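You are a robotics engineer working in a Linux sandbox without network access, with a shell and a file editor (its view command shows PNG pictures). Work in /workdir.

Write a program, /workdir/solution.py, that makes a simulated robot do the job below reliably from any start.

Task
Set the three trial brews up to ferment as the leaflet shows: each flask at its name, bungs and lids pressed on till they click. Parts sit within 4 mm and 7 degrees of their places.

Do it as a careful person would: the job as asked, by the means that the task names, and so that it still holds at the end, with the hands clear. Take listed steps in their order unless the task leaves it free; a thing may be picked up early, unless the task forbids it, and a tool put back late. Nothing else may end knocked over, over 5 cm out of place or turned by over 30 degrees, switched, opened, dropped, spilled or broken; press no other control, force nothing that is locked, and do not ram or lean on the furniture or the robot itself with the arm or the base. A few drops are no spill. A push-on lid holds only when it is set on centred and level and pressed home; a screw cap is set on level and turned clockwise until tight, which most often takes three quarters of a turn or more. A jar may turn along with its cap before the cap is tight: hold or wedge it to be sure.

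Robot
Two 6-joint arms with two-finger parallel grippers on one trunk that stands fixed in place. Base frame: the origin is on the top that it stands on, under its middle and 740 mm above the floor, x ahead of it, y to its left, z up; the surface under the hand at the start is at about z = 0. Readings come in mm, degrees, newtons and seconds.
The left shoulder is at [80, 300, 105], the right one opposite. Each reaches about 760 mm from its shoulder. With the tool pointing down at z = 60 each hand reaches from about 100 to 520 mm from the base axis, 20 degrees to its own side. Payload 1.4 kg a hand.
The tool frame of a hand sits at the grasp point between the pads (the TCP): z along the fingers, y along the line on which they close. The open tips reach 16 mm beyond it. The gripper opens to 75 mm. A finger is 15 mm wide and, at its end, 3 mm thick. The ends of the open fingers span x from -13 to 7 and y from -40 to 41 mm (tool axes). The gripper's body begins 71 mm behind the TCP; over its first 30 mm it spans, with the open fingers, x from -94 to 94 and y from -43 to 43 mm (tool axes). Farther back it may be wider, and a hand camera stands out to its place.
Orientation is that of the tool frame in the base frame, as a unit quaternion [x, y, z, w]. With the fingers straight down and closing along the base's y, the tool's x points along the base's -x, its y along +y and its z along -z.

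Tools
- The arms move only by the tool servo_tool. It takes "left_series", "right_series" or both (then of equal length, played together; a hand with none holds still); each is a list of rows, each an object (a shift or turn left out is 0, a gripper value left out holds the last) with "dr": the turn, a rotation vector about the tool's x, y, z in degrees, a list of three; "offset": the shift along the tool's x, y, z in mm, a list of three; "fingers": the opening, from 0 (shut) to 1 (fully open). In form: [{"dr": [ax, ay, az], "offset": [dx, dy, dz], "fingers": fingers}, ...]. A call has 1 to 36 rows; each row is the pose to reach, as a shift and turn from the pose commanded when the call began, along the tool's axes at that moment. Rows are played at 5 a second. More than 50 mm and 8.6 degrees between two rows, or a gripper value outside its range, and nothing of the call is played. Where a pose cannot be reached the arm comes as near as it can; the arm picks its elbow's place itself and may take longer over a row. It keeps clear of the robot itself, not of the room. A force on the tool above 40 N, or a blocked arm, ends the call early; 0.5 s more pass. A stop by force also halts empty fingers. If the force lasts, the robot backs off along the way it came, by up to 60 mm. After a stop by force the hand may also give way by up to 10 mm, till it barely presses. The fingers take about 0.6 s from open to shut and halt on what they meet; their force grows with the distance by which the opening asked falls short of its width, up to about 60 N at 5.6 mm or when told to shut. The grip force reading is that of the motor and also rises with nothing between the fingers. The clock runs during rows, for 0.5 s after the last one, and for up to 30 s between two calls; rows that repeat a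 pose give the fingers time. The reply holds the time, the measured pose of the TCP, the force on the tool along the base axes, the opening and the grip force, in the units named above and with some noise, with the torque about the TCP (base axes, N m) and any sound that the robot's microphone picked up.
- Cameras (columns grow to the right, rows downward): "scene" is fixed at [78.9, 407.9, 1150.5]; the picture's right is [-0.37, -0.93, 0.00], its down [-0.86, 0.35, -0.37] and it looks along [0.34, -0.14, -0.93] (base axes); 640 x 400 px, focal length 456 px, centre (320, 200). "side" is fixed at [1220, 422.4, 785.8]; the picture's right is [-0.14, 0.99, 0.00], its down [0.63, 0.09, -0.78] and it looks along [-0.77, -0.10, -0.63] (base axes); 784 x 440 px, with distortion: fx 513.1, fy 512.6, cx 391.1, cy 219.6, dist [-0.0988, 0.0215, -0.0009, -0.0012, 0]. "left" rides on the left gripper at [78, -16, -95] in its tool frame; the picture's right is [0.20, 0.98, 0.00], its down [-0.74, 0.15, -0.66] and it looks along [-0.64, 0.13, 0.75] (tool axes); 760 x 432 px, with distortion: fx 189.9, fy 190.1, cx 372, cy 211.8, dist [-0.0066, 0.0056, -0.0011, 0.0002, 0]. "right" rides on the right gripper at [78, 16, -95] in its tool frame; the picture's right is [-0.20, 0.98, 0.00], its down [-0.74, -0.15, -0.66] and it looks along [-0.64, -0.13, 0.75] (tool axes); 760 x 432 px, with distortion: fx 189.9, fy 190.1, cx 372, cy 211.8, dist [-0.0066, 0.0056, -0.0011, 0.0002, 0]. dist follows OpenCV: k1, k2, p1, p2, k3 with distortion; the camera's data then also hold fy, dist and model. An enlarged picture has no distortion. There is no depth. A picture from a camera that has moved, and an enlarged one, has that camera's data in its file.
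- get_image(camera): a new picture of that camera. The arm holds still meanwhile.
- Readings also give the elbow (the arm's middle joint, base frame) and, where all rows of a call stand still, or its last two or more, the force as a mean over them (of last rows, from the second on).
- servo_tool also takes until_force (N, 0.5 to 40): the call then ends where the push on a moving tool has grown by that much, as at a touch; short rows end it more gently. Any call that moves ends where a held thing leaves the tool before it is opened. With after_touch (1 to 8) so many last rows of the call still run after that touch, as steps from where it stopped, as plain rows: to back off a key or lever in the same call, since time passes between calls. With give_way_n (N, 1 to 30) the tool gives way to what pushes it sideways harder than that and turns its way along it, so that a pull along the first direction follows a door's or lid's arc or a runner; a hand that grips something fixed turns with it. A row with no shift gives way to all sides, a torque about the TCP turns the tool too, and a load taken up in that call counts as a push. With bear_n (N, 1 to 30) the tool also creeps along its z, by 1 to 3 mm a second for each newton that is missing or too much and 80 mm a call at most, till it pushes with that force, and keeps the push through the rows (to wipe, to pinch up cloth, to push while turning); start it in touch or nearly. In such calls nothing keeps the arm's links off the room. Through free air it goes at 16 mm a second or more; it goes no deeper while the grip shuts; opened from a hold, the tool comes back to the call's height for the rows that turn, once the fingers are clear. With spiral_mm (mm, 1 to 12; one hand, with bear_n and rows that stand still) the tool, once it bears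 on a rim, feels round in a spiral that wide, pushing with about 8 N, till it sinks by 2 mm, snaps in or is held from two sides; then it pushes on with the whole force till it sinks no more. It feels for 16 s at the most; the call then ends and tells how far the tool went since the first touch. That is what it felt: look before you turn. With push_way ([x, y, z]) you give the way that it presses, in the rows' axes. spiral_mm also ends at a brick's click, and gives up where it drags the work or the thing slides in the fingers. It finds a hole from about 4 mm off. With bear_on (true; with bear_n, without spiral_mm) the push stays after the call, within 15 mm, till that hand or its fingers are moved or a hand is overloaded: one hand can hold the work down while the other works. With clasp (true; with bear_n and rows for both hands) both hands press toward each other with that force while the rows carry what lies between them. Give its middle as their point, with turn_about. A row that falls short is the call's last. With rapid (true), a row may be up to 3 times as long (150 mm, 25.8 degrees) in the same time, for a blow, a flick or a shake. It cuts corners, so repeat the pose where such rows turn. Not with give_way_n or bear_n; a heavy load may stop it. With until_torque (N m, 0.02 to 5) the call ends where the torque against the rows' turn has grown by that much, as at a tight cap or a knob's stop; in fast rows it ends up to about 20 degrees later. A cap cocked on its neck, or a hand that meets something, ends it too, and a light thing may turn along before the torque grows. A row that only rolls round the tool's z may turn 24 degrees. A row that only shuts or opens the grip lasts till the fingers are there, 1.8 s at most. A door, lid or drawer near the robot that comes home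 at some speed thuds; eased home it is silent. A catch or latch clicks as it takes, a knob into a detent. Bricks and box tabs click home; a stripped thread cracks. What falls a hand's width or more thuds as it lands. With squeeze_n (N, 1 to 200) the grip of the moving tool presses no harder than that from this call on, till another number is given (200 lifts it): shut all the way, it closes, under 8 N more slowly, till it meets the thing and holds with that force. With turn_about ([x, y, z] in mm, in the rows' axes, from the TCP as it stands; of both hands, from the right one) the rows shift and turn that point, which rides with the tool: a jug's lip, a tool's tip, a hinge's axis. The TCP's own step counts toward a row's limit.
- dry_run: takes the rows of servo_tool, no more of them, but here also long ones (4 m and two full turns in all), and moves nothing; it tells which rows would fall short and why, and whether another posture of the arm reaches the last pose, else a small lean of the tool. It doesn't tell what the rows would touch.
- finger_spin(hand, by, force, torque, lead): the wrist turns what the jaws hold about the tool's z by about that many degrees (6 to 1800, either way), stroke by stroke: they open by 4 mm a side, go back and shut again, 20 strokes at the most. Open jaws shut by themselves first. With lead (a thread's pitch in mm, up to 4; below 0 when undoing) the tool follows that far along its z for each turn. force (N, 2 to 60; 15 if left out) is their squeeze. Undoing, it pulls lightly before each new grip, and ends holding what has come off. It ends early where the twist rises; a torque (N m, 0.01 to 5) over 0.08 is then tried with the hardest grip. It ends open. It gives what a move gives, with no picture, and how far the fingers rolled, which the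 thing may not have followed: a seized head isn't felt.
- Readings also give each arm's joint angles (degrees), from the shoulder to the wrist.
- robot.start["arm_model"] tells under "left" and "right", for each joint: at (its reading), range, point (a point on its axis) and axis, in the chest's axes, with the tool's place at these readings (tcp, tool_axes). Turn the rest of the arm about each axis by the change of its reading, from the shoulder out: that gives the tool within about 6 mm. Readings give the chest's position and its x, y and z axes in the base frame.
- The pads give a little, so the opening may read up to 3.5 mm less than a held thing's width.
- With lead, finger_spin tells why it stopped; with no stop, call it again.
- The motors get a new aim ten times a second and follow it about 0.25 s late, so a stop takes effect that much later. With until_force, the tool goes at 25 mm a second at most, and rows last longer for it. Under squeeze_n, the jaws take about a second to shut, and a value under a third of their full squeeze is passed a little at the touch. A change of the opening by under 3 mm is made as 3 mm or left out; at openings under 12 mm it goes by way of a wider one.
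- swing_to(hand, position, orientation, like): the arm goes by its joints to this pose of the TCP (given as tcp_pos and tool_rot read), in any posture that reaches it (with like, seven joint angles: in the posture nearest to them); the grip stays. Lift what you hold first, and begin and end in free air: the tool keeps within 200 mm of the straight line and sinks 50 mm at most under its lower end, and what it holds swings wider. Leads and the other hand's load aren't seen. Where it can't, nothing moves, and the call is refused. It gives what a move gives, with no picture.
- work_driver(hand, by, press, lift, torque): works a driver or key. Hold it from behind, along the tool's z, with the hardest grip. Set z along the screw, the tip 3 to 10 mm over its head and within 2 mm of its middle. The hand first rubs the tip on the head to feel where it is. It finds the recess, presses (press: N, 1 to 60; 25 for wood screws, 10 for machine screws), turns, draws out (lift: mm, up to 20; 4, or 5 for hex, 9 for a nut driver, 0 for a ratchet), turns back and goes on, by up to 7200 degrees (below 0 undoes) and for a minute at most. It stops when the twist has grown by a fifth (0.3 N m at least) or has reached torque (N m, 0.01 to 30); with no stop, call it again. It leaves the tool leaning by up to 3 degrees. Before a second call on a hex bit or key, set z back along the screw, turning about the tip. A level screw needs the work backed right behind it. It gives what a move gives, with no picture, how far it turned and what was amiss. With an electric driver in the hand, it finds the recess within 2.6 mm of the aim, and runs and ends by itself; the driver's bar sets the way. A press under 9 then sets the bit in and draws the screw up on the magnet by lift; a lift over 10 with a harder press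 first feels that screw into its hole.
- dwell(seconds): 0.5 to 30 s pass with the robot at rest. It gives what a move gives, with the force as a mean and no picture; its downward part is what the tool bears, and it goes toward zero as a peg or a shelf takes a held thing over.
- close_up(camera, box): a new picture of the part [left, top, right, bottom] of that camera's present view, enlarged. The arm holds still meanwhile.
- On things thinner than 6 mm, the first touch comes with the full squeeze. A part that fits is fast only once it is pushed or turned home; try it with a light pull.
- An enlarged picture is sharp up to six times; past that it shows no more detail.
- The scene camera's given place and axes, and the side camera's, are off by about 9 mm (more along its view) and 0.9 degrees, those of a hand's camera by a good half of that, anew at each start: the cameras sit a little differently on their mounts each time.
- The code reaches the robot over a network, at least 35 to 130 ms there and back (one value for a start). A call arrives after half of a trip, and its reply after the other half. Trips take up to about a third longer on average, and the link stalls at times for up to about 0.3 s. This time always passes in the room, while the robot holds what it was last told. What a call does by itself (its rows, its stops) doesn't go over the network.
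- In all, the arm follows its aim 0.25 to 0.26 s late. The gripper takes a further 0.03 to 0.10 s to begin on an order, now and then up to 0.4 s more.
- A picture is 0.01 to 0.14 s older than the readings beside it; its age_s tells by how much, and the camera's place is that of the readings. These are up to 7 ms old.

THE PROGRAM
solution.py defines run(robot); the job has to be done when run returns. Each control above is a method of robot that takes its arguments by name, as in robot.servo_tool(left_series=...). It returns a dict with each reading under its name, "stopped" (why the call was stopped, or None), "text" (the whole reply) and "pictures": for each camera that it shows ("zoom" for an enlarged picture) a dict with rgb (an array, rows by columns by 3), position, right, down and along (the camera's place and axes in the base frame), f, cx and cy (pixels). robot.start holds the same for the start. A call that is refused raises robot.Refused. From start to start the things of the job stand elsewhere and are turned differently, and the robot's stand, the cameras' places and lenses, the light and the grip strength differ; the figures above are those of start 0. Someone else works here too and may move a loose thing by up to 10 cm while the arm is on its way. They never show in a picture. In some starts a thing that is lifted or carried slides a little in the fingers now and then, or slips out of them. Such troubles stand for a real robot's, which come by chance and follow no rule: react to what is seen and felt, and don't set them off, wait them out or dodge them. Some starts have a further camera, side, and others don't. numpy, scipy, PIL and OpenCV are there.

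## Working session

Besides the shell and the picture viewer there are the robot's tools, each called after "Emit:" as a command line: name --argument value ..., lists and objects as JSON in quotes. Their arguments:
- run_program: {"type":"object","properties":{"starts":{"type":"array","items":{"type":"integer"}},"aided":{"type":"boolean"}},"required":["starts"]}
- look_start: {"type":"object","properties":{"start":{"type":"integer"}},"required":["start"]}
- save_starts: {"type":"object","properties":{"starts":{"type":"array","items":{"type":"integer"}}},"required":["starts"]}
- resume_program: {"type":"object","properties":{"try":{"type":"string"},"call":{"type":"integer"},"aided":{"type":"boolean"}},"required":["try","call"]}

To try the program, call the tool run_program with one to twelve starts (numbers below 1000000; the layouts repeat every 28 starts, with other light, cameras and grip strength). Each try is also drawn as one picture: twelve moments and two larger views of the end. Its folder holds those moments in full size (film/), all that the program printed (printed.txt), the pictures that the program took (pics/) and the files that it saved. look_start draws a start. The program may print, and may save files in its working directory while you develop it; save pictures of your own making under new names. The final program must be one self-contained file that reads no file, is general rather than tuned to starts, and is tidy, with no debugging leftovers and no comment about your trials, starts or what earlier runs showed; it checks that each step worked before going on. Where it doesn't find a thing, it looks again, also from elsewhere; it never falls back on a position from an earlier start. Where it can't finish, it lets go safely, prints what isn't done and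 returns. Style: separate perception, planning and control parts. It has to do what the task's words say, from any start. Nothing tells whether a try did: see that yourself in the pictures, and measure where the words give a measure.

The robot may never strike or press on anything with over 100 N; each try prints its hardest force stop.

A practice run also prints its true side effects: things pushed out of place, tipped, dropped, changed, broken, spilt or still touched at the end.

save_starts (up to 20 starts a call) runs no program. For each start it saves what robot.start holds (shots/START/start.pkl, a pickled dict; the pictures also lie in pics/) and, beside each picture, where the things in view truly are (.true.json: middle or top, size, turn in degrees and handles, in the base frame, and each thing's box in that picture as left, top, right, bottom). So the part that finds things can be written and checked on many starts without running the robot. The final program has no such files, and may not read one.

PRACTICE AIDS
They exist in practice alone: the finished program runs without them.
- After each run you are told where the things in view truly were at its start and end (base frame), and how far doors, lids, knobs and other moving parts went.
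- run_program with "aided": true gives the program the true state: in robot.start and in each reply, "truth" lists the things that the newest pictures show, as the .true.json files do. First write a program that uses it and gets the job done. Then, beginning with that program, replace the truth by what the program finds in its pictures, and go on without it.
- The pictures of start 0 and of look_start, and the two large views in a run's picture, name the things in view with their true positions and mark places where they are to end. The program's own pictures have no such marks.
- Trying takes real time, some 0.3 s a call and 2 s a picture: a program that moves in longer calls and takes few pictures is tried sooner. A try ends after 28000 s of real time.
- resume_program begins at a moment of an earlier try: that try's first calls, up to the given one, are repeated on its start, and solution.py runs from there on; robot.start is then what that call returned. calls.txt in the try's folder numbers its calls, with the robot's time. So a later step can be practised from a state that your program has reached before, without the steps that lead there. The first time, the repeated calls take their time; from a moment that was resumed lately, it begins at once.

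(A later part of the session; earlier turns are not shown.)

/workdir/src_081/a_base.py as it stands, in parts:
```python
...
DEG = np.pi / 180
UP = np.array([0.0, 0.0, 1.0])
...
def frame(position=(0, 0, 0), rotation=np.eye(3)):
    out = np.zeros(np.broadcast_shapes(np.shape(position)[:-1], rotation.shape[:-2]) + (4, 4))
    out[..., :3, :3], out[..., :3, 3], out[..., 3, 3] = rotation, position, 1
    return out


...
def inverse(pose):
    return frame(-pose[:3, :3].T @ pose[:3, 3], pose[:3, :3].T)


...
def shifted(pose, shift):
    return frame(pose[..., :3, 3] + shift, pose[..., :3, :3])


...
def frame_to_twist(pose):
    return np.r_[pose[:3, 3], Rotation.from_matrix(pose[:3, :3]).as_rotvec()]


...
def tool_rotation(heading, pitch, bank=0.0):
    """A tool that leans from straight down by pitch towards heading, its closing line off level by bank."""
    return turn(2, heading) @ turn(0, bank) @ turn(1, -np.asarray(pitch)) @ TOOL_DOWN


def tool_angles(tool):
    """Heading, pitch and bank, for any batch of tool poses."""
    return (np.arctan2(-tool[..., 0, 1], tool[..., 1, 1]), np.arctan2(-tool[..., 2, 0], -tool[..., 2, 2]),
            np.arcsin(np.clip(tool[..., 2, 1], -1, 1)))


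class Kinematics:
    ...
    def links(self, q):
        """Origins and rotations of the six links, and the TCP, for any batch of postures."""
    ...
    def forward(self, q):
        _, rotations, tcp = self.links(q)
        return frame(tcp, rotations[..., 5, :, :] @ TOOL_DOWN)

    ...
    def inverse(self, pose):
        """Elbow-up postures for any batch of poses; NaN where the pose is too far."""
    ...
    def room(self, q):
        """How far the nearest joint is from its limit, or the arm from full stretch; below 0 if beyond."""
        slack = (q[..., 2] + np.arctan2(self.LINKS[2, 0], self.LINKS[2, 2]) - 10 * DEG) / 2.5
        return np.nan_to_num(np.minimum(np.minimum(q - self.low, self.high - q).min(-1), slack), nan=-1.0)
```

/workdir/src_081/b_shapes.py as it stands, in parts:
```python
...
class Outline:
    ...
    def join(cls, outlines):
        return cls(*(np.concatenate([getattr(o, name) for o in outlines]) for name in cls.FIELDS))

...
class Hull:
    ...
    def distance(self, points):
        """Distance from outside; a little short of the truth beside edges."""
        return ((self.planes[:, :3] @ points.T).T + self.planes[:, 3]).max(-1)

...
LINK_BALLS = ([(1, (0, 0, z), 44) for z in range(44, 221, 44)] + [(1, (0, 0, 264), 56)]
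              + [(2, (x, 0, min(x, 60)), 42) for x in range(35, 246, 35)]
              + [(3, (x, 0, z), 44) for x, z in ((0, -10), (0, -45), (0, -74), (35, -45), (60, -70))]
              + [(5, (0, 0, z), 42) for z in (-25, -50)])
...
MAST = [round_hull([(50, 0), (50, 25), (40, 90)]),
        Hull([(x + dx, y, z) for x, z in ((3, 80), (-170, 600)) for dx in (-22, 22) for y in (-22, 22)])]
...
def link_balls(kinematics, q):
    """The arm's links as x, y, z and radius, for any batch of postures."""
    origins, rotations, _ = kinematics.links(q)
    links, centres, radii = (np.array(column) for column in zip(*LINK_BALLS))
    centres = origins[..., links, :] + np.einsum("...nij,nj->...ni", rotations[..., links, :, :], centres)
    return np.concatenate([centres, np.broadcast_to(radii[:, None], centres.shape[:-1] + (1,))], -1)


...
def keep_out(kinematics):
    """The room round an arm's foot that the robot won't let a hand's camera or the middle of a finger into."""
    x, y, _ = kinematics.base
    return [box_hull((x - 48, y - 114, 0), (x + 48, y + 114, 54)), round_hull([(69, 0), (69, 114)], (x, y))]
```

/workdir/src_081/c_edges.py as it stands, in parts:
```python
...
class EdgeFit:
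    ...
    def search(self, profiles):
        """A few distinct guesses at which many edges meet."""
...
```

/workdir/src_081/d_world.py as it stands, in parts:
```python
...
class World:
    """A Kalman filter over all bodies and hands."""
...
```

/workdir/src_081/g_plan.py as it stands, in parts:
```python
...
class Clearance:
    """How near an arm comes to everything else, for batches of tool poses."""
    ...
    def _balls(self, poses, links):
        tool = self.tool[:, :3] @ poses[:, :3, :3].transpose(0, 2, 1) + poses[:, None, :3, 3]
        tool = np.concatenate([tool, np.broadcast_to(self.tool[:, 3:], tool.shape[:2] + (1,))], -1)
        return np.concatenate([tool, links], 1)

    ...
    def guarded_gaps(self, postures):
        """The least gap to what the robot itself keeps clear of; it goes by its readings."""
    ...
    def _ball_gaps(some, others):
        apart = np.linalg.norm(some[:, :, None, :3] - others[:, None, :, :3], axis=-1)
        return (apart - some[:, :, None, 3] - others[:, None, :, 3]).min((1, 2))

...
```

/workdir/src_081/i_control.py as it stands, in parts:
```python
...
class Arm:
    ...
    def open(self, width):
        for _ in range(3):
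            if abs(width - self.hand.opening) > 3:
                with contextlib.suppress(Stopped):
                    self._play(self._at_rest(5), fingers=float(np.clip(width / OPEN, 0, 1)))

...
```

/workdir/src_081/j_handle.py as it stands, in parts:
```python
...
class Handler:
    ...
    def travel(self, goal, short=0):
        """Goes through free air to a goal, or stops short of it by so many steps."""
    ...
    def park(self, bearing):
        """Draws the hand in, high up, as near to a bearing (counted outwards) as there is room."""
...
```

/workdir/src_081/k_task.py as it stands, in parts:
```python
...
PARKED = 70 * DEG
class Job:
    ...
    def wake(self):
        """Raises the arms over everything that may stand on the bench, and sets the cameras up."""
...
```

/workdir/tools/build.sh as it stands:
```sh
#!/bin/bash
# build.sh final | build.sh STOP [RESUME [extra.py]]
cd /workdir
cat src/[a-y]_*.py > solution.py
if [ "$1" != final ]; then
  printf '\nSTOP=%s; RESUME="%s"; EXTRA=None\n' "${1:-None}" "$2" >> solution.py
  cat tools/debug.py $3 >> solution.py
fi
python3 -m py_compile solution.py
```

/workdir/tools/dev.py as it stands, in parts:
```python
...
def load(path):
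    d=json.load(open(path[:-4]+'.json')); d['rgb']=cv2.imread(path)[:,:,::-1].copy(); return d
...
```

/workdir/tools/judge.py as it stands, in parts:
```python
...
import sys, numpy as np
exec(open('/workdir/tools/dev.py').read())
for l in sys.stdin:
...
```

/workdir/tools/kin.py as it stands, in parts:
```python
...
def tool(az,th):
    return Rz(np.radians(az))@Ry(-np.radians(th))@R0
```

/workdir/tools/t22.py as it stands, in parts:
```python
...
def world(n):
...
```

```bash
cd /workdir; grep -n "keep_out\|^MAST\|LINK_BALLS\|LINK_MARGINS\|GRIPPER_BODY\|def camera_balls\|def foot_hulls" src/*.py | head -30; sed -n '/^# MODEL: the robot.s shape/,/^# ====.*\n# MODEL/p' src/b_shapes.py | head -5; sed -n 345,396p src/b_shapes.py; grep -h "meet the" runs/0[5-8]*/log.txt | cut -c1-260 | head; grep -l "meet the" runs/0[5-8]*/log.txt
```

```text
src/b_shapes.py:358:GRIPPER_BODY = box_hull((-100, -56, -105), (6, 56, -68))
src/b_shapes.py:359:LINK_BALLS = ([(1, (0, 0, z), 44) for z in range(44, 221, 44)] + [(1, (0, 0, 264), 56)]
src/b_shapes.py:363:LINK_MARGINS = [radius - 18 if link < 3 else 0 for link, _, radius in LINK_BALLS]
src/b_shapes.py:364:MAST = [round_hull([(50, 0), (50, 25), (40, 90)]),
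src/b_shapes.py:372:def camera_balls(kinematics):
src/b_shapes.py:381:    links, centres, radii = (np.array(column) for column in zip(*LINK_BALLS))
src/b_shapes.py:386:def foot_hulls(kinematics):
src/b_shapes.py:392:def keep_out(kinematics):
src/e_eyes.py:79:            hulls += [hull.moved(pose) for hull in finger_hulls(hand.opening) + [GRIPPER_BODY]]
src/g_plan.py:34:    BODY_SKIN = GRIPPER_BODY.skin(28)
src/g_plan.py:44:        count = len(self.tool) + len(LINK_BALLS)
src/g_plan.py:46:        self.slimming = world.daring * np.r_[np.zeros(len(self.tool)), LINK_MARGINS]
src/g_plan.py:61:            self.guarded += [(hull, exposed & kept_out) for hull in keep_out(owner.kinematics)]
src/g_plan.py:86:                       self._ball_gaps(balls[:, self.sparse[:-len(LINK_BALLS)]], links[:, :5]) - 10,
src/h_grips.py:289:        hulls = MAST + [hull for hand in self.world.hands.values() for hull in keep_out(hand.kinematics)]
    outer = np.array([(7, 39.3, 15.4), (7.3, 43.9, -12.5), (8.8, 53, -36)])
    inner = np.array([(6.7, 37.2, 16), (-4.8, 37.3, 16.2), (-17.2, 37.4, 3.4), (-32.4, 38.2, -13.2)])
    strokes = [Stroke(line * (1, s, 1), (0, s * way, 0), "dark") for line, way in ((outer, -1), (inner, 1))
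               for s in (-1, 1)]
    return Shape(strokes, [box_hull((-32, -53, -36), (10, 53, 16))])


OPEN = 75.0
# A finger in tool axes as (x, thickness, z): its tip, and the rest up to the gripper's body.
FINGER_PARTS = (((7, 2.5, 16), (-6, 2.5, 16), (7, 6.5, -12), (-32, 4, -12)),
                ((7, 6.5, -12), (-32, 4, -12), (7, 28, -68), (-50, 28, -68), (-100, 20, -68), (-100, 14, -62)))
FINGER_HULLS = [(s, Hull([(x, s * y, z) for x, thick, z in part for y in (0, thick)]))
                for s in (-1, 1) for part in FINGER_PARTS]
GRIPPER_BODY = box_hull((-100, -56, -105), (6, 56, -68))
LINK_BALLS = ([(1, (0, 0, z), 44) for z in range(44, 221, 44)] + [(1, (0, 0, 264), 56)]
              + [(2, (x, 0, min(x, 60)), 42) for x in range(35, 246, 35)]
              + [(3, (x, 0, z), 44) for x, z in ((0, -10), (0, -45), (0, -74), (35, -45), (60, -70))]
              + [(5, (0, 0, z), 42) for z in (-25, -50)])
LINK_MARGINS = [radius - 18 if link < 3 else 0 for link, _, radius in LINK_BALLS]
MAST = [round_hull([(50, 0), (50, 25), (40, 90)]),
        Hull([(x + dx, y, z) for x, z in ((3, 80), (-170, 600)) for dx in (-22, 22) for y in (-22, 22)])]


def finger_hulls(opening):
    return [hull.moved(frame((0, s * opening / 2, 0))) for s, hull in FINGER_HULLS]


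def camera_balls(kinematics):
    """The hand camera and its stick in tool axes, as x, y, z and radius."""
    y = -18 * kinematics.sign
    return np.array([(86, y, -105, 18)] + [(x, y * (x + 44) / 130, -118 + 0.15 * x, 9) for x in (10, 25, 40, 55, 70)])


def link_balls(kinematics, q):
    """The arm's links as x, y, z and radius, for any batch of postures."""
    origins, rotations, _ = kinematics.links(q)
    links, centres, radii = (np.array(column) for column in zip(*LINK_BALLS))
    centres = origins[..., links, :] + np.einsum("...nij,nj->...ni", rotations[..., links, :, :], centres)
    return np.concatenate([centres, np.broadcast_to(radii[:, None], centres.shape[:-1] + (1,))], -1)


def foot_hulls(kinematics):
    """The plate and the column that an arm stands on."""
    x, y, _ = kinematics.base
    return [box_hull((x - 38, y - 100, 0), (x + 38, y + 100, 8)), round_hull([(52, 0), (60, 140)], (x, y))]


def keep_out(kinematics):
    """The room round an arm's foot that the robot won't let a hand's camera or the middle of a finger into."""
    x, y, _ = kinematics.base
    return [box_hull((x - 48, y - 114, 0), (x + 48, y + 114, 54)), round_hull([(69, 0), (69, 114)], (x, y))]

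  !! 537 ["right hand out of reach, approached as far as the arm can: row 5 (row 5: the arm would meet the robot's body; short by 4.0 mm and 0.0 degrees)"]
  FAIL come_in out of reach, approached as far as the arm can: row 5 (row 5: the arm would meet the robot's body; short by 4.0 mm and 0.0 degrees)
[537 t658] recover out of reach, approached as far as the arm can: row 5 (row 5: the arm would meet the robot's body; short by 4.0 mm and 0.0 degrees)
  !! 758 ["left hand out of reach, approached as far as the arm can: row 2 (row 2: the arm would meet the robot's body; short by 3.0 mm and 0.0 degrees)"]
  FAIL glide out of reach, approached as far as the arm can: row 2 (row 2: the arm would meet the robot's body; short by 3.0 mm and 0.0 degrees)
[758 t814] recover out of reach, approached as far as the arm can: row 2 (row 2: the arm would meet the robot's body; short by 3.0 mm and 0.0 degrees)
  !! 766 ["left hand out of reach, approached as far as the arm can: row 3 (row 3: the arm would meet the robot's body; short by 5.0 mm and 0.0 degrees)"]
  FAIL glide out of reach, approached as far as the arm can: row 3 (row 3: the arm would meet the robot's body; short by 5.0 mm and 0.0 degrees)
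[766 t820] recover out of reach, approached as far as the arm can: row 3 (row 3: the arm would meet the robot's body; short by 5.0 mm and 0.0 degrees)
  !! 736 ["left hand out of reach, approached as far as the arm can: row 2 (row 2: the arm would meet the robot's body; short by 5.0 mm and 0.0 degrees)"]
runs/050_start3/log.txt
runs/068_start19/log.txt
runs/075_start84/log.txt
runs/075_start87/log.txt
```

```bash
cd /workdir; grep -l dry_run tools/* /tmp/*.py 2>/dev/null; ls tools; for r in 075_start84 075_start87 068_start19; do grep -B12 -m1 "meet the" runs/$r/log.txt | cut -c1-140 | grep "take\|chose\|!!\|miss"; done; sed -n 60,226p src/a_base.py
```

```text
tools/x42.py
tools/x43.py
tools/x44.py
tools/x50.py
tools/x60.py
build.sh
cam.py
debug.py
dev.py
e1.py
e2.py
e3.py
e4.py
e5.py
fitarm.py
fitstand.py
geo.py
judge.py
k0.py
kin.py
lab.py
mont.py
sub.py
t1.py
t10.py
t11.py
t12.py
t13.py
t14.py
t15.py
t16.py
t17.py
t18.py
t19.py
t2.py
t20.py
t21.py
t22.py
t23.py
t24.py
t25.py
t26.py
t3.py
t30.py
t31.py
t32.py
t33.py
t34.py
t35.py
t36.py
t37.py
t4.py
t5.py
t50.py
t51.py
t52.py
t53.py
t54.py
t55.py
t56.py
t57.py
t6.py
t60.py
t61.py
t62.py
t63.py
t64.py
t65.py
t7.py
t70.py
t71.py
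t72.py
t73.py
t74.py
t75.py
t76.py
t77.py
t8.py
t80.py
t81.py
t9.py
truth.py
x1.py
x10.py
x11.py
x12.py
x2.py
x20.py
x21.py
x3.py
x4.py
x40.py
x41.py
x42.py
x43.py
x44.py
x5.py
x50.py
x6.py
x60.py
x61.py
x7.py
x70.py
x71.py
x72.py
x76.py
x8.py
x9.py
xc.py
 [722 t808] take L lid h-141/p45 on cup
  [729] glide miss [-1.5  2.  -2. ] z 27.5
  [730] come_in miss [-1.   1.8 -0.8] z 17.2
  [732] come_in miss [ 0.2  0.1 -1.5] z 16.6
  !! 736 ["left hand out of reach, approached as far as the arm can: row 2 (row 2: the arm would meet the robot's body; short by 5.0 mm and 
 chose None 0.42 [129.8 242.3]
 [609 t690] take R float h138/p50 on bench
  !! 617 ["right hand out of reach, approached as far as the arm can: row 2 (row 2: the arm would meet the robot's body; short by 3.0 mm and
  [750] glide miss [ 1.1 -1.2 -1.5] z 284.5
 chose None 0.52 [ 40.5 150. ]
 [751 t805] take L lid h-50/p-30
  !! 758 ["left hand out of reach, approached as far as the arm can: row 2 (row 2: the arm would meet the robot's body; short by 3.0 mm and 
    """Rotation matrices about x, y or z (axis 0, 1, 2), for any shape of angle."""
    c, s = np.cos(angle), np.sin(angle)
    i, j = (axis + 1) % 3, (axis + 2) % 3
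    out = np.zeros(np.shape(angle) + (3, 3))
    out[..., axis, axis] = 1
    out[..., i, i] = out[..., j, j] = c
    out[..., j, i] = s
    out[..., i, j] = -s
    return out


def frame(position=(0, 0, 0), rotation=np.eye(3)):
    out = np.zeros(np.broadcast_shapes(np.shape(position)[:-1], rotation.shape[:-2]) + (4, 4))
    out[..., :3, :3], out[..., :3, 3], out[..., 3, 3] = rotation, position, 1
    return out


def upright(position, yaw=0.0):
    return frame(position, turn(2, yaw))


def inverse(pose):
    return frame(-pose[:3, :3].T @ pose[:3, 3], pose[:3, :3].T)


def apply(pose, points):
    return np.asarray(points, float) @ pose[:3, :3].T + pose[:3, 3]


def shifted(pose, shift):
    return frame(pose[..., :3, 3] + shift, pose[..., :3, :3])


def twist_to_frame(twist):
    return frame(twist[:3], cv2.Rodrigues(np.array(twist[3:], float))[0])


def frame_to_twist(pose):
    return np.r_[pose[:3, 3], Rotation.from_matrix(pose[:3, :3]).as_rotvec()]


def yaw_of(pose):
    return np.arctan2(pose[1, 0], pose[0, 0])


def tilt_of(pose):
    return np.arccos(np.clip(pose[2, 2], -1, 1))


def cross_matrix(v):
    return np.array([[0, -v[2], v[1]], [v[2], 0, -v[0]], [-v[1], v[0], 0]])


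def adjoint(pose):
    """Carries a small twist from the axes of pose into those of its parent."""
    out = np.zeros((6, 6))
    out[:3, :3] = out[3:, 3:] = pose[:3, :3]
    out[:3, 3:] = cross_matrix(pose[:3, 3]) @ pose[:3, :3]
    return out


# ======================================================================================
# MODEL: the arm
# ======================================================================================

TOOL_DOWN = np.diag([-1.0, 1.0, -1.0])


def tool_rotation(heading, pitch, bank=0.0):
    """A tool that leans from straight down by pitch towards heading, its closing line off level by bank."""
    return turn(2, heading) @ turn(0, bank) @ turn(1, -np.asarray(pitch)) @ TOOL_DOWN


def tool_angles(tool):
    """Heading, pitch and bank, for any batch of tool poses."""
    return (np.arctan2(-tool[..., 0, 1], tool[..., 1, 1]), np.arctan2(-tool[..., 2, 0], -tool[..., 2, 2]),
            np.arcsin(np.clip(tool[..., 2, 1], -1, 1)))


class Kinematics:
    """One arm. Joints are counted from the posture with the upper arm up and the tool down."""

    AXES = (2, 1, 1, 1, 0, 2)
    LINKS = np.array([[20, 0, 105], [0, 0, 264], [245, 0, 60], [0, 0, -74], [0, 0, 0], [-44, 0, -166.3]])
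    MASSES = ((1, (0, 0, 132), 1.47), (2, (122, 0, 54), 0.98), (3, (0, 0, -50), 0.47),
              (4, (0, 0, -10), 0.4), (5, (0, 0, -70), 0.7))
    STIFFNESS = np.array([80.0, 80, 80, 10, 10, 10])                 # N m per radian
    # How far a moving joint stops short: without load, and for each N m of its motor.
    FRICTION = np.array([[0.25, 0.12, 0.1, 0.1, 0.32, 0.4], [0.05, 0.067, 0.065, 0.28, 0.28, 0.28]]) * DEG

    def __init__(self, side):
        self.side = side
        self.sign = 1 if side == "left" else -1
        self.base = np.array([60.0, 300 * self.sign, 0])
        self.low = np.array([-160.5 - 12.5 * self.sign, -88, -88, -178, -88, -118]) * DEG
        self.high = np.array([160.5 - 12.5 * self.sign, 118, 85, -2, 88, 118]) * DEG

    def from_reading(self, angles):
        a, s = angles, self.sign
        return np.array([-s * a[0], a[1], a[3] - 90, a[4] - 90, s * (a[5] - 90), s * a[6]]) * DEG

    def to_reading(self, q):
        q, s = np.degrees(q).tolist(), self.sign
        return [-s * q[0], q[1], 0.0, q[2] + 90, q[3] + 90, s * q[4] + 90, s * q[5]]

    def links(self, q):
        """Origins and rotations of the six links, and the TCP, for any batch of postures."""
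        q = np.asarray(q, float)
        origin, rotation = np.broadcast_to(self.base, q.shape[:-1] + (3,)), np.eye(3)
        origins, rotations = [], []
        for j, axis in enumerate(self.AXES):
            rotation = rotation @ turn(axis, q[..., j])
            origins.append(origin)
            rotations.append(rotation)
            origin = origin + rotation @ self.LINKS[j]
        return np.stack(origins, -2), np.stack(rotations, -3), origin

    def forward(self, q):
        _, rotations, tcp = self.links(q)
        return frame(tcp, rotations[..., 5, :, :] @ TOOL_DOWN)

    def jacobian(self, q):
        """The TCP's shift and turn in base axes for each joint."""
        origins, rotations, tcp = self.links(q)
        axes = rotations[np.arange(6), :, self.AXES]
        return np.vstack([np.cross(axes, tcp - origins).T, axes.T])

    def lag_for(self, q, force):
        """How far the motors must aim ahead for the TCP to exert a force."""
        return 1e-3 * self.jacobian(q)[:3].T @ force / self.STIFFNESS

    def friction(self, q, lag):
        return self.FRICTION[0] + self.FRICTION[1] * np.abs(self.STIFFNESS * lag - self.gravity_torque(q))

    def gravity_torque(self, q):
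        origins, rotations, _ = self.links(q)
        axes = rotations[np.arange(6), :, self.AXES]
        torque = np.zeros(6)
        for link, centre, mass in self.MASSES:
            arms = origins[link] + rotations[link] @ centre - origins[:link + 1]
            torque[:link + 1] -= 9.81e-3 * mass * (axes[:link + 1] * np.cross(arms, UP)).sum(1)
        return torque

    def inverse(self, pose):
        """Elbow-up postures for any batch of poses; NaN where the pose is too far."""
        flange = pose[..., :3, :3] @ TOOL_DOWN
        wrist = pose[..., :3, 3] - flange @ self.LINKS[5] - self.base
        bearing = np.arctan2(wrist[..., 1], wrist[..., 0])
        rest = turn(2, -bearing) @ flange
        pitch = np.arctan2(rest[..., 0, 2], rest[..., 2, 2])
        swing = np.arcsin(np.clip(-rest[..., 1, 2], -1, 1))
        roll = np.arctan2(rest[..., 1, 0], rest[..., 1, 1])
        upper, fore, drop = self.LINKS[1, 2], np.linalg.norm(self.LINKS[2]), -self.LINKS[3, 2]
        out = np.hypot(wrist[..., 0], wrist[..., 1]) - self.LINKS[0, 0] + drop * np.sin(pitch)
        height = wrist[..., 2] - self.LINKS[0, 2] + drop * np.cos(pitch)
        cosine = (out ** 2 + height ** 2 - upper ** 2 - fore ** 2) / (2 * upper * fore)
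        bend = np.arccos(np.where(np.abs(cosine) <= 1, cosine, np.nan))
        shoulder = np.arctan2(out, height) - np.arctan2(fore * np.sin(bend), upper + fore * np.cos(bend))
        elbow = bend - np.arctan2(self.LINKS[2, 0], self.LINKS[2, 2])
        return np.stack([bearing, shoulder, elbow, pitch - shoulder - elbow, swing, roll], -1)

    def room(self, q):
        """How far the nearest joint is from its limit, or the arm from full stretch; below 0 if beyond."""
        slack = (q[..., 2] + np.arctan2(self.LINKS[2, 0], self.LINKS[2, 2]) - 10 * DEG) / 2.5
        return np.nan_to_num(np.minimum(np.minimum(q - self.low, self.high - q).min(-1), slack), nan=-1.0)
```

```bash
cd /workdir; cat tools/x60.py; cat tools/x44.py | head -40; cat src/d_world.py | sed -n 1,110p
```

```text
def dry(arm, poses, fingers=None):
    base = inverse(arm.kinematics.forward(arm.hand.command))
    rows = [{"offset": t[:3].tolist(), "dr": np.degrees(t[3:]).tolist(), **({'fingers': fingers} if fingers is not None else {})} for t in (frame_to_twist(base @ p) for p in poses)]
    return SPY.r.dry_run(**{arm.side + '_series': rows})['text']
def probe(self, goal, start):
    K = self.kinematics; end = self._postures(goal); c = self._commands([end], [np.zeros(6)])[0]; P = K.forward(c)
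    print('cmd', P[:3, 3], np.degrees(tool_angles(P)), np.degrees(c), 'opening', self.hand.opening)
    for f in (None, 0.45, 0.3):
        for d in ((0, 0, 0), (0, 0, -6), (-5, 0, 0), (5, 0, 0), (10, 0, 0), (0, 0, 8), (0, -10, 0), (0, 10, 0)):
            t = dry(self, [shifted(P, d)], f); print(f, d, t[:200].replace('\n', ' ') if 'short' in t else 'ok')
    raise SystemExit
Arm.come_in = probe; Job.leave = lambda s: None
def dry(arm, poses):
    base = inverse(arm.kinematics.forward(arm.hand.command))
    rows = [{"offset": t[:3].tolist(), "dr": np.degrees(t[3:]).tolist()} for t in (frame_to_twist(base @ p) for p in poses)]
    return SPY.r.dry_run(**{arm.side + '_series': rows})
def EXTRA(job):
    rng = np.random.default_rng(1); out = []
    for side in ('left',):
      arm = job.handlers[job.world.hands[side]].arm; k = arm.kinematics; n = 0; print(np.degrees(job.world.hands['right'].read))
      while n < 260:
        xy = np.array([rng.uniform(0, 220), rng.uniform(-300, -90)])
        h = np.arctan2(*(xy - k.base[:2])[::-1]) + rng.uniform(-65, 65) * DEG; p = rng.uniform(25, 85) * DEG
        Z = np.arange(260, 10, -10.); P = np.array([frame((*xy, z), tool_rotation(h, p)) for z in Z])
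        ok = k.room(k.inverse(P)) > 1 * DEG
        if not ok[-1] or ok.sum() < 12: continue
        P = P[np.flatnonzero(~ok).max() + 1:] if not ok.all() else P
        first = frame((*(k.base[:2] + 300 * unit(xy - k.base[:2]) * (1, 1) + (100, 0)), 200), tool_rotation(h, 45 * DEG))
        try: t = dry(arm, [first, *P])['text']
        except SPY.Refused as e: t = 'refused ' + str(e)
        out.append((side, P, t)); n += 1
    pickle.dump(out, open('dry.pkl', 'wb'))
# ======================================================================================
# PERCEPTION: what is known about arms, cameras and things, and how well
# ======================================================================================

def spread(shift, angle_deg):
    """Six standard deviations of a pose; each argument is one number or three."""
    return np.r_[np.broadcast_to(shift, 3), np.broadcast_to(angle_deg, 3) * DEG]


class Body:
    """A thing or a camera, with its pose in the axes of its parent (None is the base)."""

    def __init__(self, kind, local, parent=None):
        self.kind, self.local, self.parent = kind, local, parent
        self.shape = SHAPES.get(kind)
        self.block = None

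    @property
    def pose(self):
        return self.local if self.parent is None else self.parent.pose @ self.local

    @property
    def held(self):
        return isinstance(self.parent, Hand)

    @property
    def root(self):
        """The thing at the bottom of the stack that it is in."""
        return self.parent.root if isinstance(self.parent, Body) else self

    @property
    def slack(self):
        """How far it may shift between two looks: it slides in a grip, on the bench, or wobbles in a seat."""
        if self.held:
            return spread(3, 5)
        return spread((3, 3, 0.1), (0.1, 0.1, 1)) if self.parent is None else spread((1.5, 1.5, 0.5), 1.5)

    @property
    def looks(self):
        """The shapes that it may have now: a rubber bung gives in a grip."""
        share = (self.parent.opening + 1.2) / self.shape.size if self.kind == "bung" and self.held else 1
        return [self.shape] + [Squashed(self.shape, self.local[1, :3], max(share, 0.8))] * bool(share < 0.97)

    def hulls(self):
        pose = self.pose
        return [hull.moved(pose) for hull in self.shape.hulls]

    def jacobian(self, size):
        """How the errors in the filter move this body, in its own axes."""
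        out = np.zeros((6, size))
        if self.parent is not None:
            out += adjoint(inverse(self.local)) @ self.parent.jacobian(size)
        out[:, self.block] += np.eye(6)
        return out

    def correct(self, step):
        self.local = self.local @ twist_to_frame(step)


class Hand:
    """Where a tool truly is. The arm's foot is a little off, and each joint departs from its reading
    by an offset, by flex and play that follow the motor's torque, and by a wobble."""

    DOUBT = np.array([[0.1, 1, 1, 3, 1.5, 1.5], [0.02, 0.02, 0.02, 0.3, 0.5, 0.5], [0.15, 0.12, 0.12, 0.25, 0.15, 0.15],
                      [0.06, 0.04, 0.04, 0.08, 0.1, 0.1]]) * DEG
    USUAL = np.array([[0] * 6, [-0.02, -0.02, -0.02, -0.3, -0.5, -0.5], [-0.14, -0.14, -0.14, -0.1, -0.05, -0.05],
                      [0] * 6]) * DEG
    shape = None

    def __init__(self, side):
        self.side, self.kinematics = side, Kinematics(side)
        self.foot = Body("foot", frame(self.kinematics.base))
        self.errors = self.USUAL.copy()
        self.read, self.command = np.zeros(6), np.zeros(6)
        self.opening, self.home = OPEN, self.kinematics.base          # home: where the tool was at the start
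        self.block = None

    def causes(self, read, lag):
        stiffness = self.kinematics.STIFFNESS
        torque = stiffness * lag - self.kinematics.gravity_torque(read)
        return np.array([np.ones(6), torque, np.tanh(torque / (0.1 * DEG * stiffness)), np.ones(6)])

    def departure(self, read, lag):
        """The true joint angles less the read ones, with the motors aiming lag ahead."""
        return (self.causes(read, lag) * self.errors).sum(0)

    @property
    def misplacement(self):
        return self.foot.pose @ frame(-self.kinematics.base)

    @property
    def posture(self):
        return self.read + self.departure(self.read, self.command - self.read)

    @property
    def pose(self):
        return self.misplacement @ self.kinematics.forward(self.posture)

    def posture_for(self, poses):
        return self.kinematics.inverse(inverse(self.misplacement) @ poses)

    def room(self, postures):
        """How far the joints are from their limits, truly and as read."""
        return np.minimum(self.kinematics.room(postures), self.kinematics.room(postures - self.errors[0]))

    def balls(self, postures):
        balls = link_balls(self.kinematics, postures)
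        balls[..., :3] = apply(self.misplacement, balls[..., :3])
        return balls
```

```bash
cd /workdir; cat > tools/x80.py <<'E'

def dry(arm, poses, fingers):
    base = inverse(arm.kinematics.forward(arm.hand.command))
    rows = [{"offset": t[:3].tolist(), "dr": np.degrees(t[3:]).tolist(), 'fingers': fingers} for t in (frame_to_twist(base @ p) for p in poses)]
    return SPY.r.dry_run(**{arm.side + '_series': rows})['text']
def _probe(job):
    job.wake(); job.world.fence = None
    rng = np.random.default_rng(1); out = []
    hand = job.world.hands['left']; H = job.handlers[hand]; arm = H.arm; k = arm.kinematics
    job.handlers[job.world.hands['right']].park(PARKED)
    H.travel(frame((200, 130, 190), tool_rotation(-50 * DEG, 10 * DEG)))
    C = Clearance(job.world, hand, 68.6, alone=True)
    while len(out) < 700:
        near = len(out) % 2
        xy = np.array([45, 147]) + rng.normal(0, 12, 2) if near else np.array([rng.uniform(-20, 220), rng.uniform(0, 300)])
        h = np.arctan2(*(xy - k.base[:2])[::-1]) + rng.uniform(-100, 100) * DEG; p = rng.uniform(-40, 70) * DEG
        R = tool_rotation(h, p); P = frame(np.array([*xy, 14.5]) - 6 * R[:, 2], R)
        q = k.inverse(P)
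        if not k.room(q) > 2 * DEG: continue
        g = C.guarded_gaps((q + hand.errors[0])[None])[0]
        if not -3 < g < 39: continue
        Ps = [shifted(P, z * UP) for z in (150, 100, 70, 50, 35, 20, 10, 0)]
        Ps = [x for x in Ps if k.room(k.inverse(x)) > 0]
        try: t = dry(arm, Ps, 68.6 / 75)
        except SPY.Refused as e: t = 'refused ' + str(e)
        out.append((np.array(Ps), g, t))
    pickle.dump(out, open('dry.pkl', 'wb')); raise SystemExit
Job.work = _probe; Job.leave = lambda s: None
E
tools/build.sh None "" tools/x80.py
```

```text
(no output)
```

Emit:
run_program --starts '[131]' --aided true

```text
start 131: the program ran to its end; ended at 95 s after 719 calls; force stops 0; side effects: none; picture: runs/082_start131/film.png
truly, at the start (base frame, mm): flask stand middle [413.0, 319.0, 12.0], turned -125.0 degrees; cider flask middle [611.0, 535.0, 78.0], turned -140.0 degrees; plum wine flask middle [735.0, 504.0, 78.0], turned -129.0 degrees; ginger beer flask middle [599.0, 665.0, 78.0], turned -120.0 degrees; catch jar middle [634.0, 226.0, 58.0], turned -102.0 degrees; airlock cup middle [292.0, -25.0, 52.0], turned -99.0 degrees; airlock float middle [276.0, 113.0, 15.0], turned -115.0 degrees; airlock cup middle [282.0, -95.0, 52.0], turned -99.0 degrees; blow-off tube middle [317.0, -176.0, 88.0], turned 171.0 degrees; bored bung middle [371.0, 19.0, 14.0], turned -159.0 degrees; bored bung middle [195.0, 67.0, 14.0], turned -156.0 degrees; bored bung middle [129.0, -40.0, 14.0], turned -153.0 degrees; airlock lid middle [53.0, 143.0, 6.0], turned -165.0 degrees; airlock lid middle [97.0, 48.0, 6.0], turned -173.0 degrees; airlock holder middle [281.0, -100.0, 35.0], turned -99.0 degrees; leaflet middle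 [708.0, 70.0, 133.0], turned -135.0 degrees
truly, at the end (base frame, mm): flask stand middle [413.0, 319.0, 12.0], turned -125.0 degrees; cider flask middle [611.0, 535.0, 78.0], turned -140.0 degrees; plum wine flask middle [735.0, 504.0, 78.0], turned -129.0 degrees; ginger beer flask middle [599.0, 665.0, 78.0], turned -120.0 degrees; catch jar middle [634.0, 226.0, 58.0], turned -102.0 degrees; airlock cup middle [292.0, -25.0, 52.0], turned -99.0 degrees; airlock float middle [276.0, 113.0, 15.0], turned -115.0 degrees; airlock cup middle [282.0, -95.0, 52.0], turned -99.0 degrees; airlock float middle [155.0, 279.0, 15.0], turned -108.0 degrees; blow-off tube middle [317.0, -176.0, 88.0], turned 171.0 degrees; bored bung middle [371.0, 19.0, 14.0], turned -159.0 degrees; bored bung middle [195.0, 67.0, 14.0], turned -156.0 degrees; bored bung middle [129.0, -40.0, 14.0], turned -153.0 degrees; airlock lid middle [53.0, 143.0, 6.0], turned -165.0 degrees; airlock lid middle [97.0, 48.0, 6.0], turned -173.0 degrees; airlock holder middle [281.0, -100.0, 35.0], turned -99.0 degrees
CI -146,32,-8 PL -296,152,-8 GI -455,-52,-8 WA -206,228,-8 TUBE 352,199,-54/t1
placed 0 calls 19 sim 22 real 142 wait 26 []
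```

```bash
cd /workdir; tools/build.sh final; tail -5 runs/082_start131/log.txt; cat > /tmp/v.py <<'E'
exec(open('tools/dev.py').read())
import collections
D=pickle.load(open('runs/082_start131/dry.pkl','rb'))
print(collections.Counter(re.sub(r'[\d.]+','#',t)[:170] for _,_,t in D).most_common(12))
G=np.array([g for _,g,_ in D]); bad=np.array(['meet' in t for _,_,t in D])
for lo in range(-5,40,5): m=(G>=lo)&(G<lo+5); print(lo,m.sum(),bad[m].sum())
E
python3 /tmp/v.py
```

```text
T 1 plum w 735 504 78 0
T 1 ginger 599 665 78 0
fingers left None
fingers right None
[16 t14] park R 1.22
[('every row is in reach', 463), ("left hand would fall short: row # (row #: the arm would meet the robot's body; short by # mm and # degrees; no clear posture reaches the last pose from here; it does with", 57), ("left hand would fall short: row #, # (row #: the arm would meet the robot's body; short by # mm and # degrees; no clear posture reaches the last pose from here; it does w", 54), ("left hand would fall short: row #, #, # (row #: the arm would meet the robot's body; short by # mm and # degrees; no clear posture reaches the last pose from here; it doe", 39), ("left hand would fall short: row #, #, #, #, # (row #: the arm would meet the robot's body; short by # mm and # degrees; no clear posture reaches the last pose from here; ", 13), ("left hand would fall short: row #, #, #, #, #, #, # (row #: the arm would meet the robot's body; short by # mm and # degrees; another posture of the arm reaches the last ", 11), ("left hand would fall short: row #, #, #, # (row #: the arm would meet the robot's body; short by # mm and # degrees; another posture of the arm reaches the last pose)", 11), ("left hand would fall short: row #, #, #, # (row #: the arm would meet the robot's body; short by #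 mm and # degrees; no clear posture reaches the last pose from here; it ", 9), ("left hand would fall short: row #, #, #, #, # (row #: the arm would meet the robot's body; short by # mm and # degrees; no clear posture reaches the last pose from here)", 8), ('left hand would fall short: row # (row #: joint # at its end (# is at the shoulder); short by # mm and # degrees; another posture of the arm reaches the last pose)', 7), ("left hand would fall short: row #, #, #, #, # (row #: the arm would meet the robot's body; short by # mm and # degrees; another posture of the arm reaches the last pose)", 6), ("left hand would fall short: row #, #, #, #, #, # (row #: the arm would meet the robot's body; short by # mm and # degrees; another posture of the arm reaches the last pos", 5)]
-5 118 83
0 194 108
5 137 31
10 69 3
15 53 0
20 47 0
25 26 0
30 32 0
35 24 0
```

```bash
cd /workdir; cat > /tmp/v.py <<'E'
exec(open('tools/dev.py').read())
D=pickle.load(open('runs/082_start131/dry.pkl','rb'))
W=World(); hand=W.hands['left']; k=hand.kinematics; W.hands['right'].read=np.array([-1.2,0,0,-1,0,0])
C=Clearance(W,hand,68.6,alone=True); nf=len(C.tool)-6-len(C.BODY_SKIN)
parts={'fing':np.arange(nf),'body':np.arange(nf,len(C.tool)-6),'cam':np.arange(len(C.tool)-6,len(C.tool)),'link':np.arange(len(C.tool),len(C.tool)+len(LINK_BALLS))}
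obs={'mastfoot':MAST[0],'mast':MAST[1],'plate':keep_out(k)[0],'col':keep_out(k)[1]}
rows=[]
for Ps,g,t in D:
    m=re.search(r'row ([\d, ]+) \(row \d+: the arm would meet',t); short=[int(x) for x in m[1].split(',')] if m else []
    if 'joint' in t: continue
    q=k.inverse(Ps[-1:]); links=link_balls(k,q); B=C._balls(Ps[-1:],links)[0]; f={}
    for o,h in obs.items():
        d=h.distance(B[:,:3])-B[:,3]
        ex=[e for hh,e in C.guarded if np.allclose(hh.corners.mean(0),h.corners.mean(0))][0]
        for p,i in parts.items():
            i=i[ex[i]]
            if len(i): j=i[d[i].argmin()]; f[p+'-'+o]=(d[j],j)
    f['self']=(C._ball_gaps(B[None,C.sparse[:-len(LINK_BALLS)]],links[:,:5])[0]-10,0)
    key=min(f,key=lambda x:f[x][0])
    rows.append((key,f[key][0],len(Ps) in short,short,f,Ps[-1],t))
for key in sorted({r[0] for r in rows}):
    R=[r for r in rows if r[0]==key]
    print(key,len(R),' '.join(f"{lo}:{sum(r[2] for r in R if lo<=r[1]<lo+3)}/{sum(1 for r in R if lo<=r[1]<lo+3)}" for lo in range(-3,18,3)))
for r in sorted([r for r in rows if r[2] and r[1]>4],key=lambda r:-r[1])[:25]:
    s=sorted(r[4].items(),key=lambda x:x[1][0])[:3]
    print(r[5][:2,3].round(),np.degrees(tool_angles(r[5])[:2]).round(),r[3],[(a,round(b[0]),(C.tool[b[1],:3].round().tolist() if b[1]<len(C.tool) else LINK_BALLS[b[1]-len(C.tool)])) for a,b in s])
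pickle.dump(rows,open('/tmp/rows.pkl','wb'))
E
python3 /tmp/v.py
```

```text
body-mast 2 -3:0/0 0:1/1 3:0/0 6:0/0 9:0/0 12:0/0 15:0/0
body-mastfoot 22 -3:1/3 0:0/1 3:0/1 6:1/7 9:0/2 12:0/0 15:0/2
cam-col 31 -3:0/9 0:1/5 3:0/4 6:0/1 9:0/3 12:0/2 15:0/0
cam-mast 6 -3:0/0 0:1/2 3:0/0 6:0/1 9:0/0 12:0/1 15:0/0
cam-mastfoot 15 -3:0/0 0:0/1 3:0/1 6:0/0 9:0/1 12:0/3 15:0/0
cam-plate 51 -3:1/4 0:0/6 3:0/5 6:0/4 9:0/3 12:0/4 15:0/2
fing-col 26 -3:4/4 0:2/2 3:1/1 6:2/2 9:0/4 12:0/0 15:0/1
fing-mast 6 -3:0/0 0:0/0 3:0/0 6:0/0 9:0/0 12:0/1 15:0/0
fing-mastfoot 87 -3:10/11 0:2/5 3:4/10 6:1/8 9:1/8 12:1/10 15:0/4
fing-plate 389 -3:63/76 0:57/79 3:43/83 6:16/60 9:1/20 12:0/15 15:0/15
link-mast 24 -3:3/6 0:3/8 3:3/7 6:0/2 9:0/0 12:0/0 15:0/0
link-mastfoot 1 -3:0/0 0:0/0 3:0/0 6:0/0 9:0/0 12:0/0 15:0/0
self 28 -3:1/4 0:0/2 3:0/2 6:0/0 9:0/3 12:0/2 15:0/1
[ 61. 141.] [-64. -28.] [5, 6] [('fing-mastfoot', 12, [-67.0, -60.0, -68.0]), ('body-mastfoot', 13, [-82.0, -56.0, -68.0]), ('fing-mast', 23, [-50.0, -62.0, -68.0])]
[ 47. 136.] [-57. -16.] [7] [('fing-mastfoot', 12, [-67.0, -60.0, -68.0]), ('fing-mast', 13, [-67.0, -60.0, -68.0]), ('body-mastfoot', 15, [-82.0, -56.0, -68.0])]
[ 59. 148.] [-41. -38.] [3, 4, 5, 6] [('fing-plate', 11, [7.0, 52.0, -40.0]), ('fing-mast', 39, [-41.0, -59.0, -59.0]), ('fing-mastfoot', 44, [-17.0, -62.0, -68.0])]
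[ 31. 127.] [-177.  -39.] [1, 2, 3, 4, 5, 6, 7] [('fing-plate', 9, [7.0, -52.0, -40.0]), ('fing-mastfoot', 21, [7.0, 62.0, -68.0]), ('body-mastfoot', 27, [6.0, 56.0, -68.0])]
[ 28. 138.] [-169.  -37.] [1, 2, 3, 4, 5, 6] [('fing-plate', 9, [7.0, -41.0, -12.0]), ('fing-mastfoot', 23, [-31.0, 62.0, -68.0]), ('link-mast', 27, (3, (0, 0, -10), 44))]
[ 62. 152.] [-69. -24.] [5, 6] [('body-mastfoot', 8, [-100.0, -56.0, -68.0]), ('fing-mastfoot', 10, [-100.0, -54.0, -68.0]), ('fing-plate', 20, [7.0, 34.0, -12.0])]
[ 44. 135.] [-53. -36.] [5, 6] [('fing-mastfoot', 8, [-50.0, -62.0, -68.0]), ('body-mastfoot', 14, [-56.0, -56.0, -68.0]), ('body-mast', 25, [-20.0, -56.0, -105.0])]
[186. 277.] [-107.   11.] [4, 5, 6, 7] [('fing-col', 8, [-22.0, -52.0, -40.0]), ('fing-plate', 25, [-22.0, -52.0, -40.0]), ('self', 32, [-32.0, -38.0, -12.0])]
[ 54. 148.] [-38. -34.] [3, 4, 5, 6] [('fing-plate', 8, [7.0, 52.0, -40.0]), ('fing-mast', 39, [-41.0, -59.0, -59.0]), ('fing-mastfoot', 44, [-17.0, -62.0, -68.0])]
[ 26. 149.] [-48.  -9.] [7] [('fing-plate', 7, [7.0, 52.0, -40.0]), ('fing-mast', 20, [-83.0, -57.0, -68.0]), ('fing-mastfoot', 20, [-83.0, -57.0, -68.0])]
[ 34. 136.] [-18.  -7.] [7] [('fing-plate', 7, [7.0, 52.0, -40.0]), ('fing-mastfoot', 37, [-2.0, -62.0, -68.0]), ('fing-col', 42, [7.0, 57.0, -54.0])]
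[ 65. 148.] [-35. -39.] [3, 4, 5, 6] [('fing-plate', 7, [7.0, 52.0, -40.0]), ('fing-mast', 43, [-17.0, -62.0, -68.0]), ('fing-mastfoot', 53, [-2.0, -62.0, -68.0])]
[ 27. 141.] [-32. -11.] [7] [('fing-plate', 7, [7.0, 52.0, -40.0]), ('fing-mastfoot', 31, [-50.0, -62.0, -68.0]), ('fing-mast', 34, [-50.0, -62.0, -68.0])]
[ 34. 139.] [-32.  -6.] [7] [('fing-plate', 7, [7.0, 52.0, -40.0]), ('fing-mastfoot', 34, [-50.0, -62.0, -68.0]), ('fing-mast', 34, [-50.0, -62.0, -68.0])]
[ 33. 151.] [-44. -12.] [4, 5, 6, 7] [('fing-plate', 7, [7.0, 52.0, -40.0]), ('fing-mastfoot', 29, [-67.0, -60.0, -68.0]), ('fing-mast', 30, [-83.0, -50.0, -54.0])]
[ 34. 155.] [-55. -14.] [4, 5, 6, 7] [('fing-plate', 7, [7.0, 52.0, -40.0]), ('fing-mastfoot', 17, [-83.0, -57.0, -68.0]), ('body-mastfoot', 18, [-100.0, -56.0, -68.0])]
[ 38. 150.] [-47.  -2.] [6, 7] [('fing-plate', 7, [7.0, 52.0, -40.0]), ('fing-mast', 30, [-83.0, -57.0, -68.0]), ('body-mast', 30, [-82.0, -56.0, -68.0])]
[175. 223.] [39. 31.] [5, 6, 7] [('fing-col', 7, [7.0, 57.0, -54.0]), ('fing-plate', 8, [7.0, 57.0, -54.0]), ('cam-plate', 30, [55.0, -14.0, -110.0])]
[ 46. 138.] [-23. -17.] [7] [('fing-plate', 7, [7.0, 52.0, -40.0]), ('fing-mastfoot', 42, [7.0, -62.0, -68.0]), ('fing-mast', 42, [-41.0, -59.0, -59.0])]
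[ 28. 139.] [-31.   1.] [7] [('fing-plate', 6, [7.0, 52.0, -40.0]), ('link-mast', 29, (3, (60, 0, -70), 44)), ('fing-mastfoot', 32, [-50.0, -62.0, -68.0])]
[  3. 111.] [-68.  65.] [7, 8] [('fing-plate', 6, [7.0, 57.0, -54.0]), ('fing-mastfoot', 36, [-6.0, -37.0, 16.0]), ('cam-plate', 47, [10.0, -7.0, -116.0])]
[ 24. 143.] [-24. -13.] [6, 7] [('fing-plate', 6, [-7.0, 46.0, -26.0]), ('fing-mastfoot', 36, [-17.0, -62.0, -68.0]), ('fing-mast', 38, [-50.0, -62.0, -68.0])]
[ 67. 149.] [-35. -39.] [3, 4, 5, 6] [('fing-plate', 6, [7.0, 52.0, -40.0]), ('fing-mast', 44, [-17.0, -62.0, -68.0]), ('self', 54, [-32.0, -38.0, -12.0])]
[ 53. 137.] [-61. -34.] [4, 5, 6] [('fing-mastfoot', 6, [-50.0, -62.0, -68.0]), ('body-mastfoot', 9, [-82.0, -56.0, -68.0]), ('body-mast', 21, [-20.0, -56.0, -105.0])]
[ 41. 146.] [-43.   4.] [7, 8] [('fing-plate', 6, [7.0, 52.0, -40.0]), ('link-mast', 32, (3, (60, 0, -70), 44)), ('fing-mastfoot', 36, [-50.0, -62.0, -68.0])]
```

```bash
cd /workdir; cat > /tmp/v.py <<'E'
exec(open('tools/dev.py').read())
from scipy.optimize import minimize
rows=pickle.load(open('/tmp/rows.pkl','rb')); w=68.6/2
def boxd(P,c,h):
    d=np.abs(P-c)-h; return np.linalg.norm(np.maximum(d,0),axis=-1)+np.minimum(d.max(-1),0)
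def fit(R,model,x0,name):
    T=np.array([r[5] for r in R]); y=np.array([r[2] for r in R])
    def loss(x,s):
        g=model(x,T); return np.logaddexp(0,np.where(y,g,-g)/s).sum()+1e-4*((x-x0)**2).sum()
    best=None
    for t in range(6):
        x=x0+np.random.default_rng(t).normal(0,6,len(x0))*(t>0)
        for s in (3,1.): x=minimize(loss,x,args=(s,),method='L-BFGS-B').x
        if best is None or loss(x,1.)<best[0]: best=(loss(x,1.),x)
    g=model(best[1],T); print(name,len(R),y.sum(),'loss',round(best[0],1),best[1].round(1),'wrong',((g<0)!=y).sum(),'worst',g[y].max().round(1),g[~y].min().round(1))
def pts(T,a,b,n=7):
    L=np.concatenate([np.linspace(a,b,n)*(1,s,1)+(0,s*w,0) for s in (-1,1)]); return np.einsum('nij,mj->nmi',T[:,:3,:3],L)+T[:,None,:3,3]
R=[r for r in rows if min(v[0] for k,v in r[4].items() if k not in('fing-plate','cam-plate','cam-col'))>13 and r[4]['cam-plate'][0]>0 and r[4]['cam-col'][0]>0]
fit(R,lambda x,T:boxd(pts(T,x[:3],x[3:6]),np.array([60,300,0]),x[6:9]).min(1)-x[9],np.array([-5,5,-10,-10,10,-50,38,100,40,25.]),'capsule-box')
fit(R,lambda x,T:boxd(pts(T,x[:3],x[:3],1),np.array([60,300,0]),x[3:6]).min(1)-x[6],np.array([-5,5,-30,38,100,40,25.]),'ball-box')
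def cap(P,a,b):
    t=np.clip((P-a)@(b-a)/((b-a)@(b-a)),0,1); return np.linalg.norm(P-a-t[...,None]*(b-a),axis=-1)
fit(R,lambda x,T:cap(pts(T,x[:3],x[3:6]),np.array([60,300-x[6],x[7]]),np.array([60,300+x[6],x[7]])).min(1)-x[8],np.array([-5,5,-10,-10,10,-50,70,10,60.]),'capsule-capsule')
E
python3 /tmp/v.py
```

```text
capsule-box 521 164 loss 101.2 [ -2.8   6.2  14.8   5.4  24.4 -78.2   1.9  64.   34.4  58.5] wrong 28 worst 13.3 -5.1
ball-box 521 164 loss 111.2 [   0.3    4.6  -23.3   -3.7   55.  -106.8  167.5] wrong 45 worst 4.6 -5.2
capsule-capsule 521 164 loss 105.2 [ -0.7   5.3  14.2   0.4  19.5 -80.3  58.   34.8  67.4] wrong 29 worst 14.1 -5.2
```

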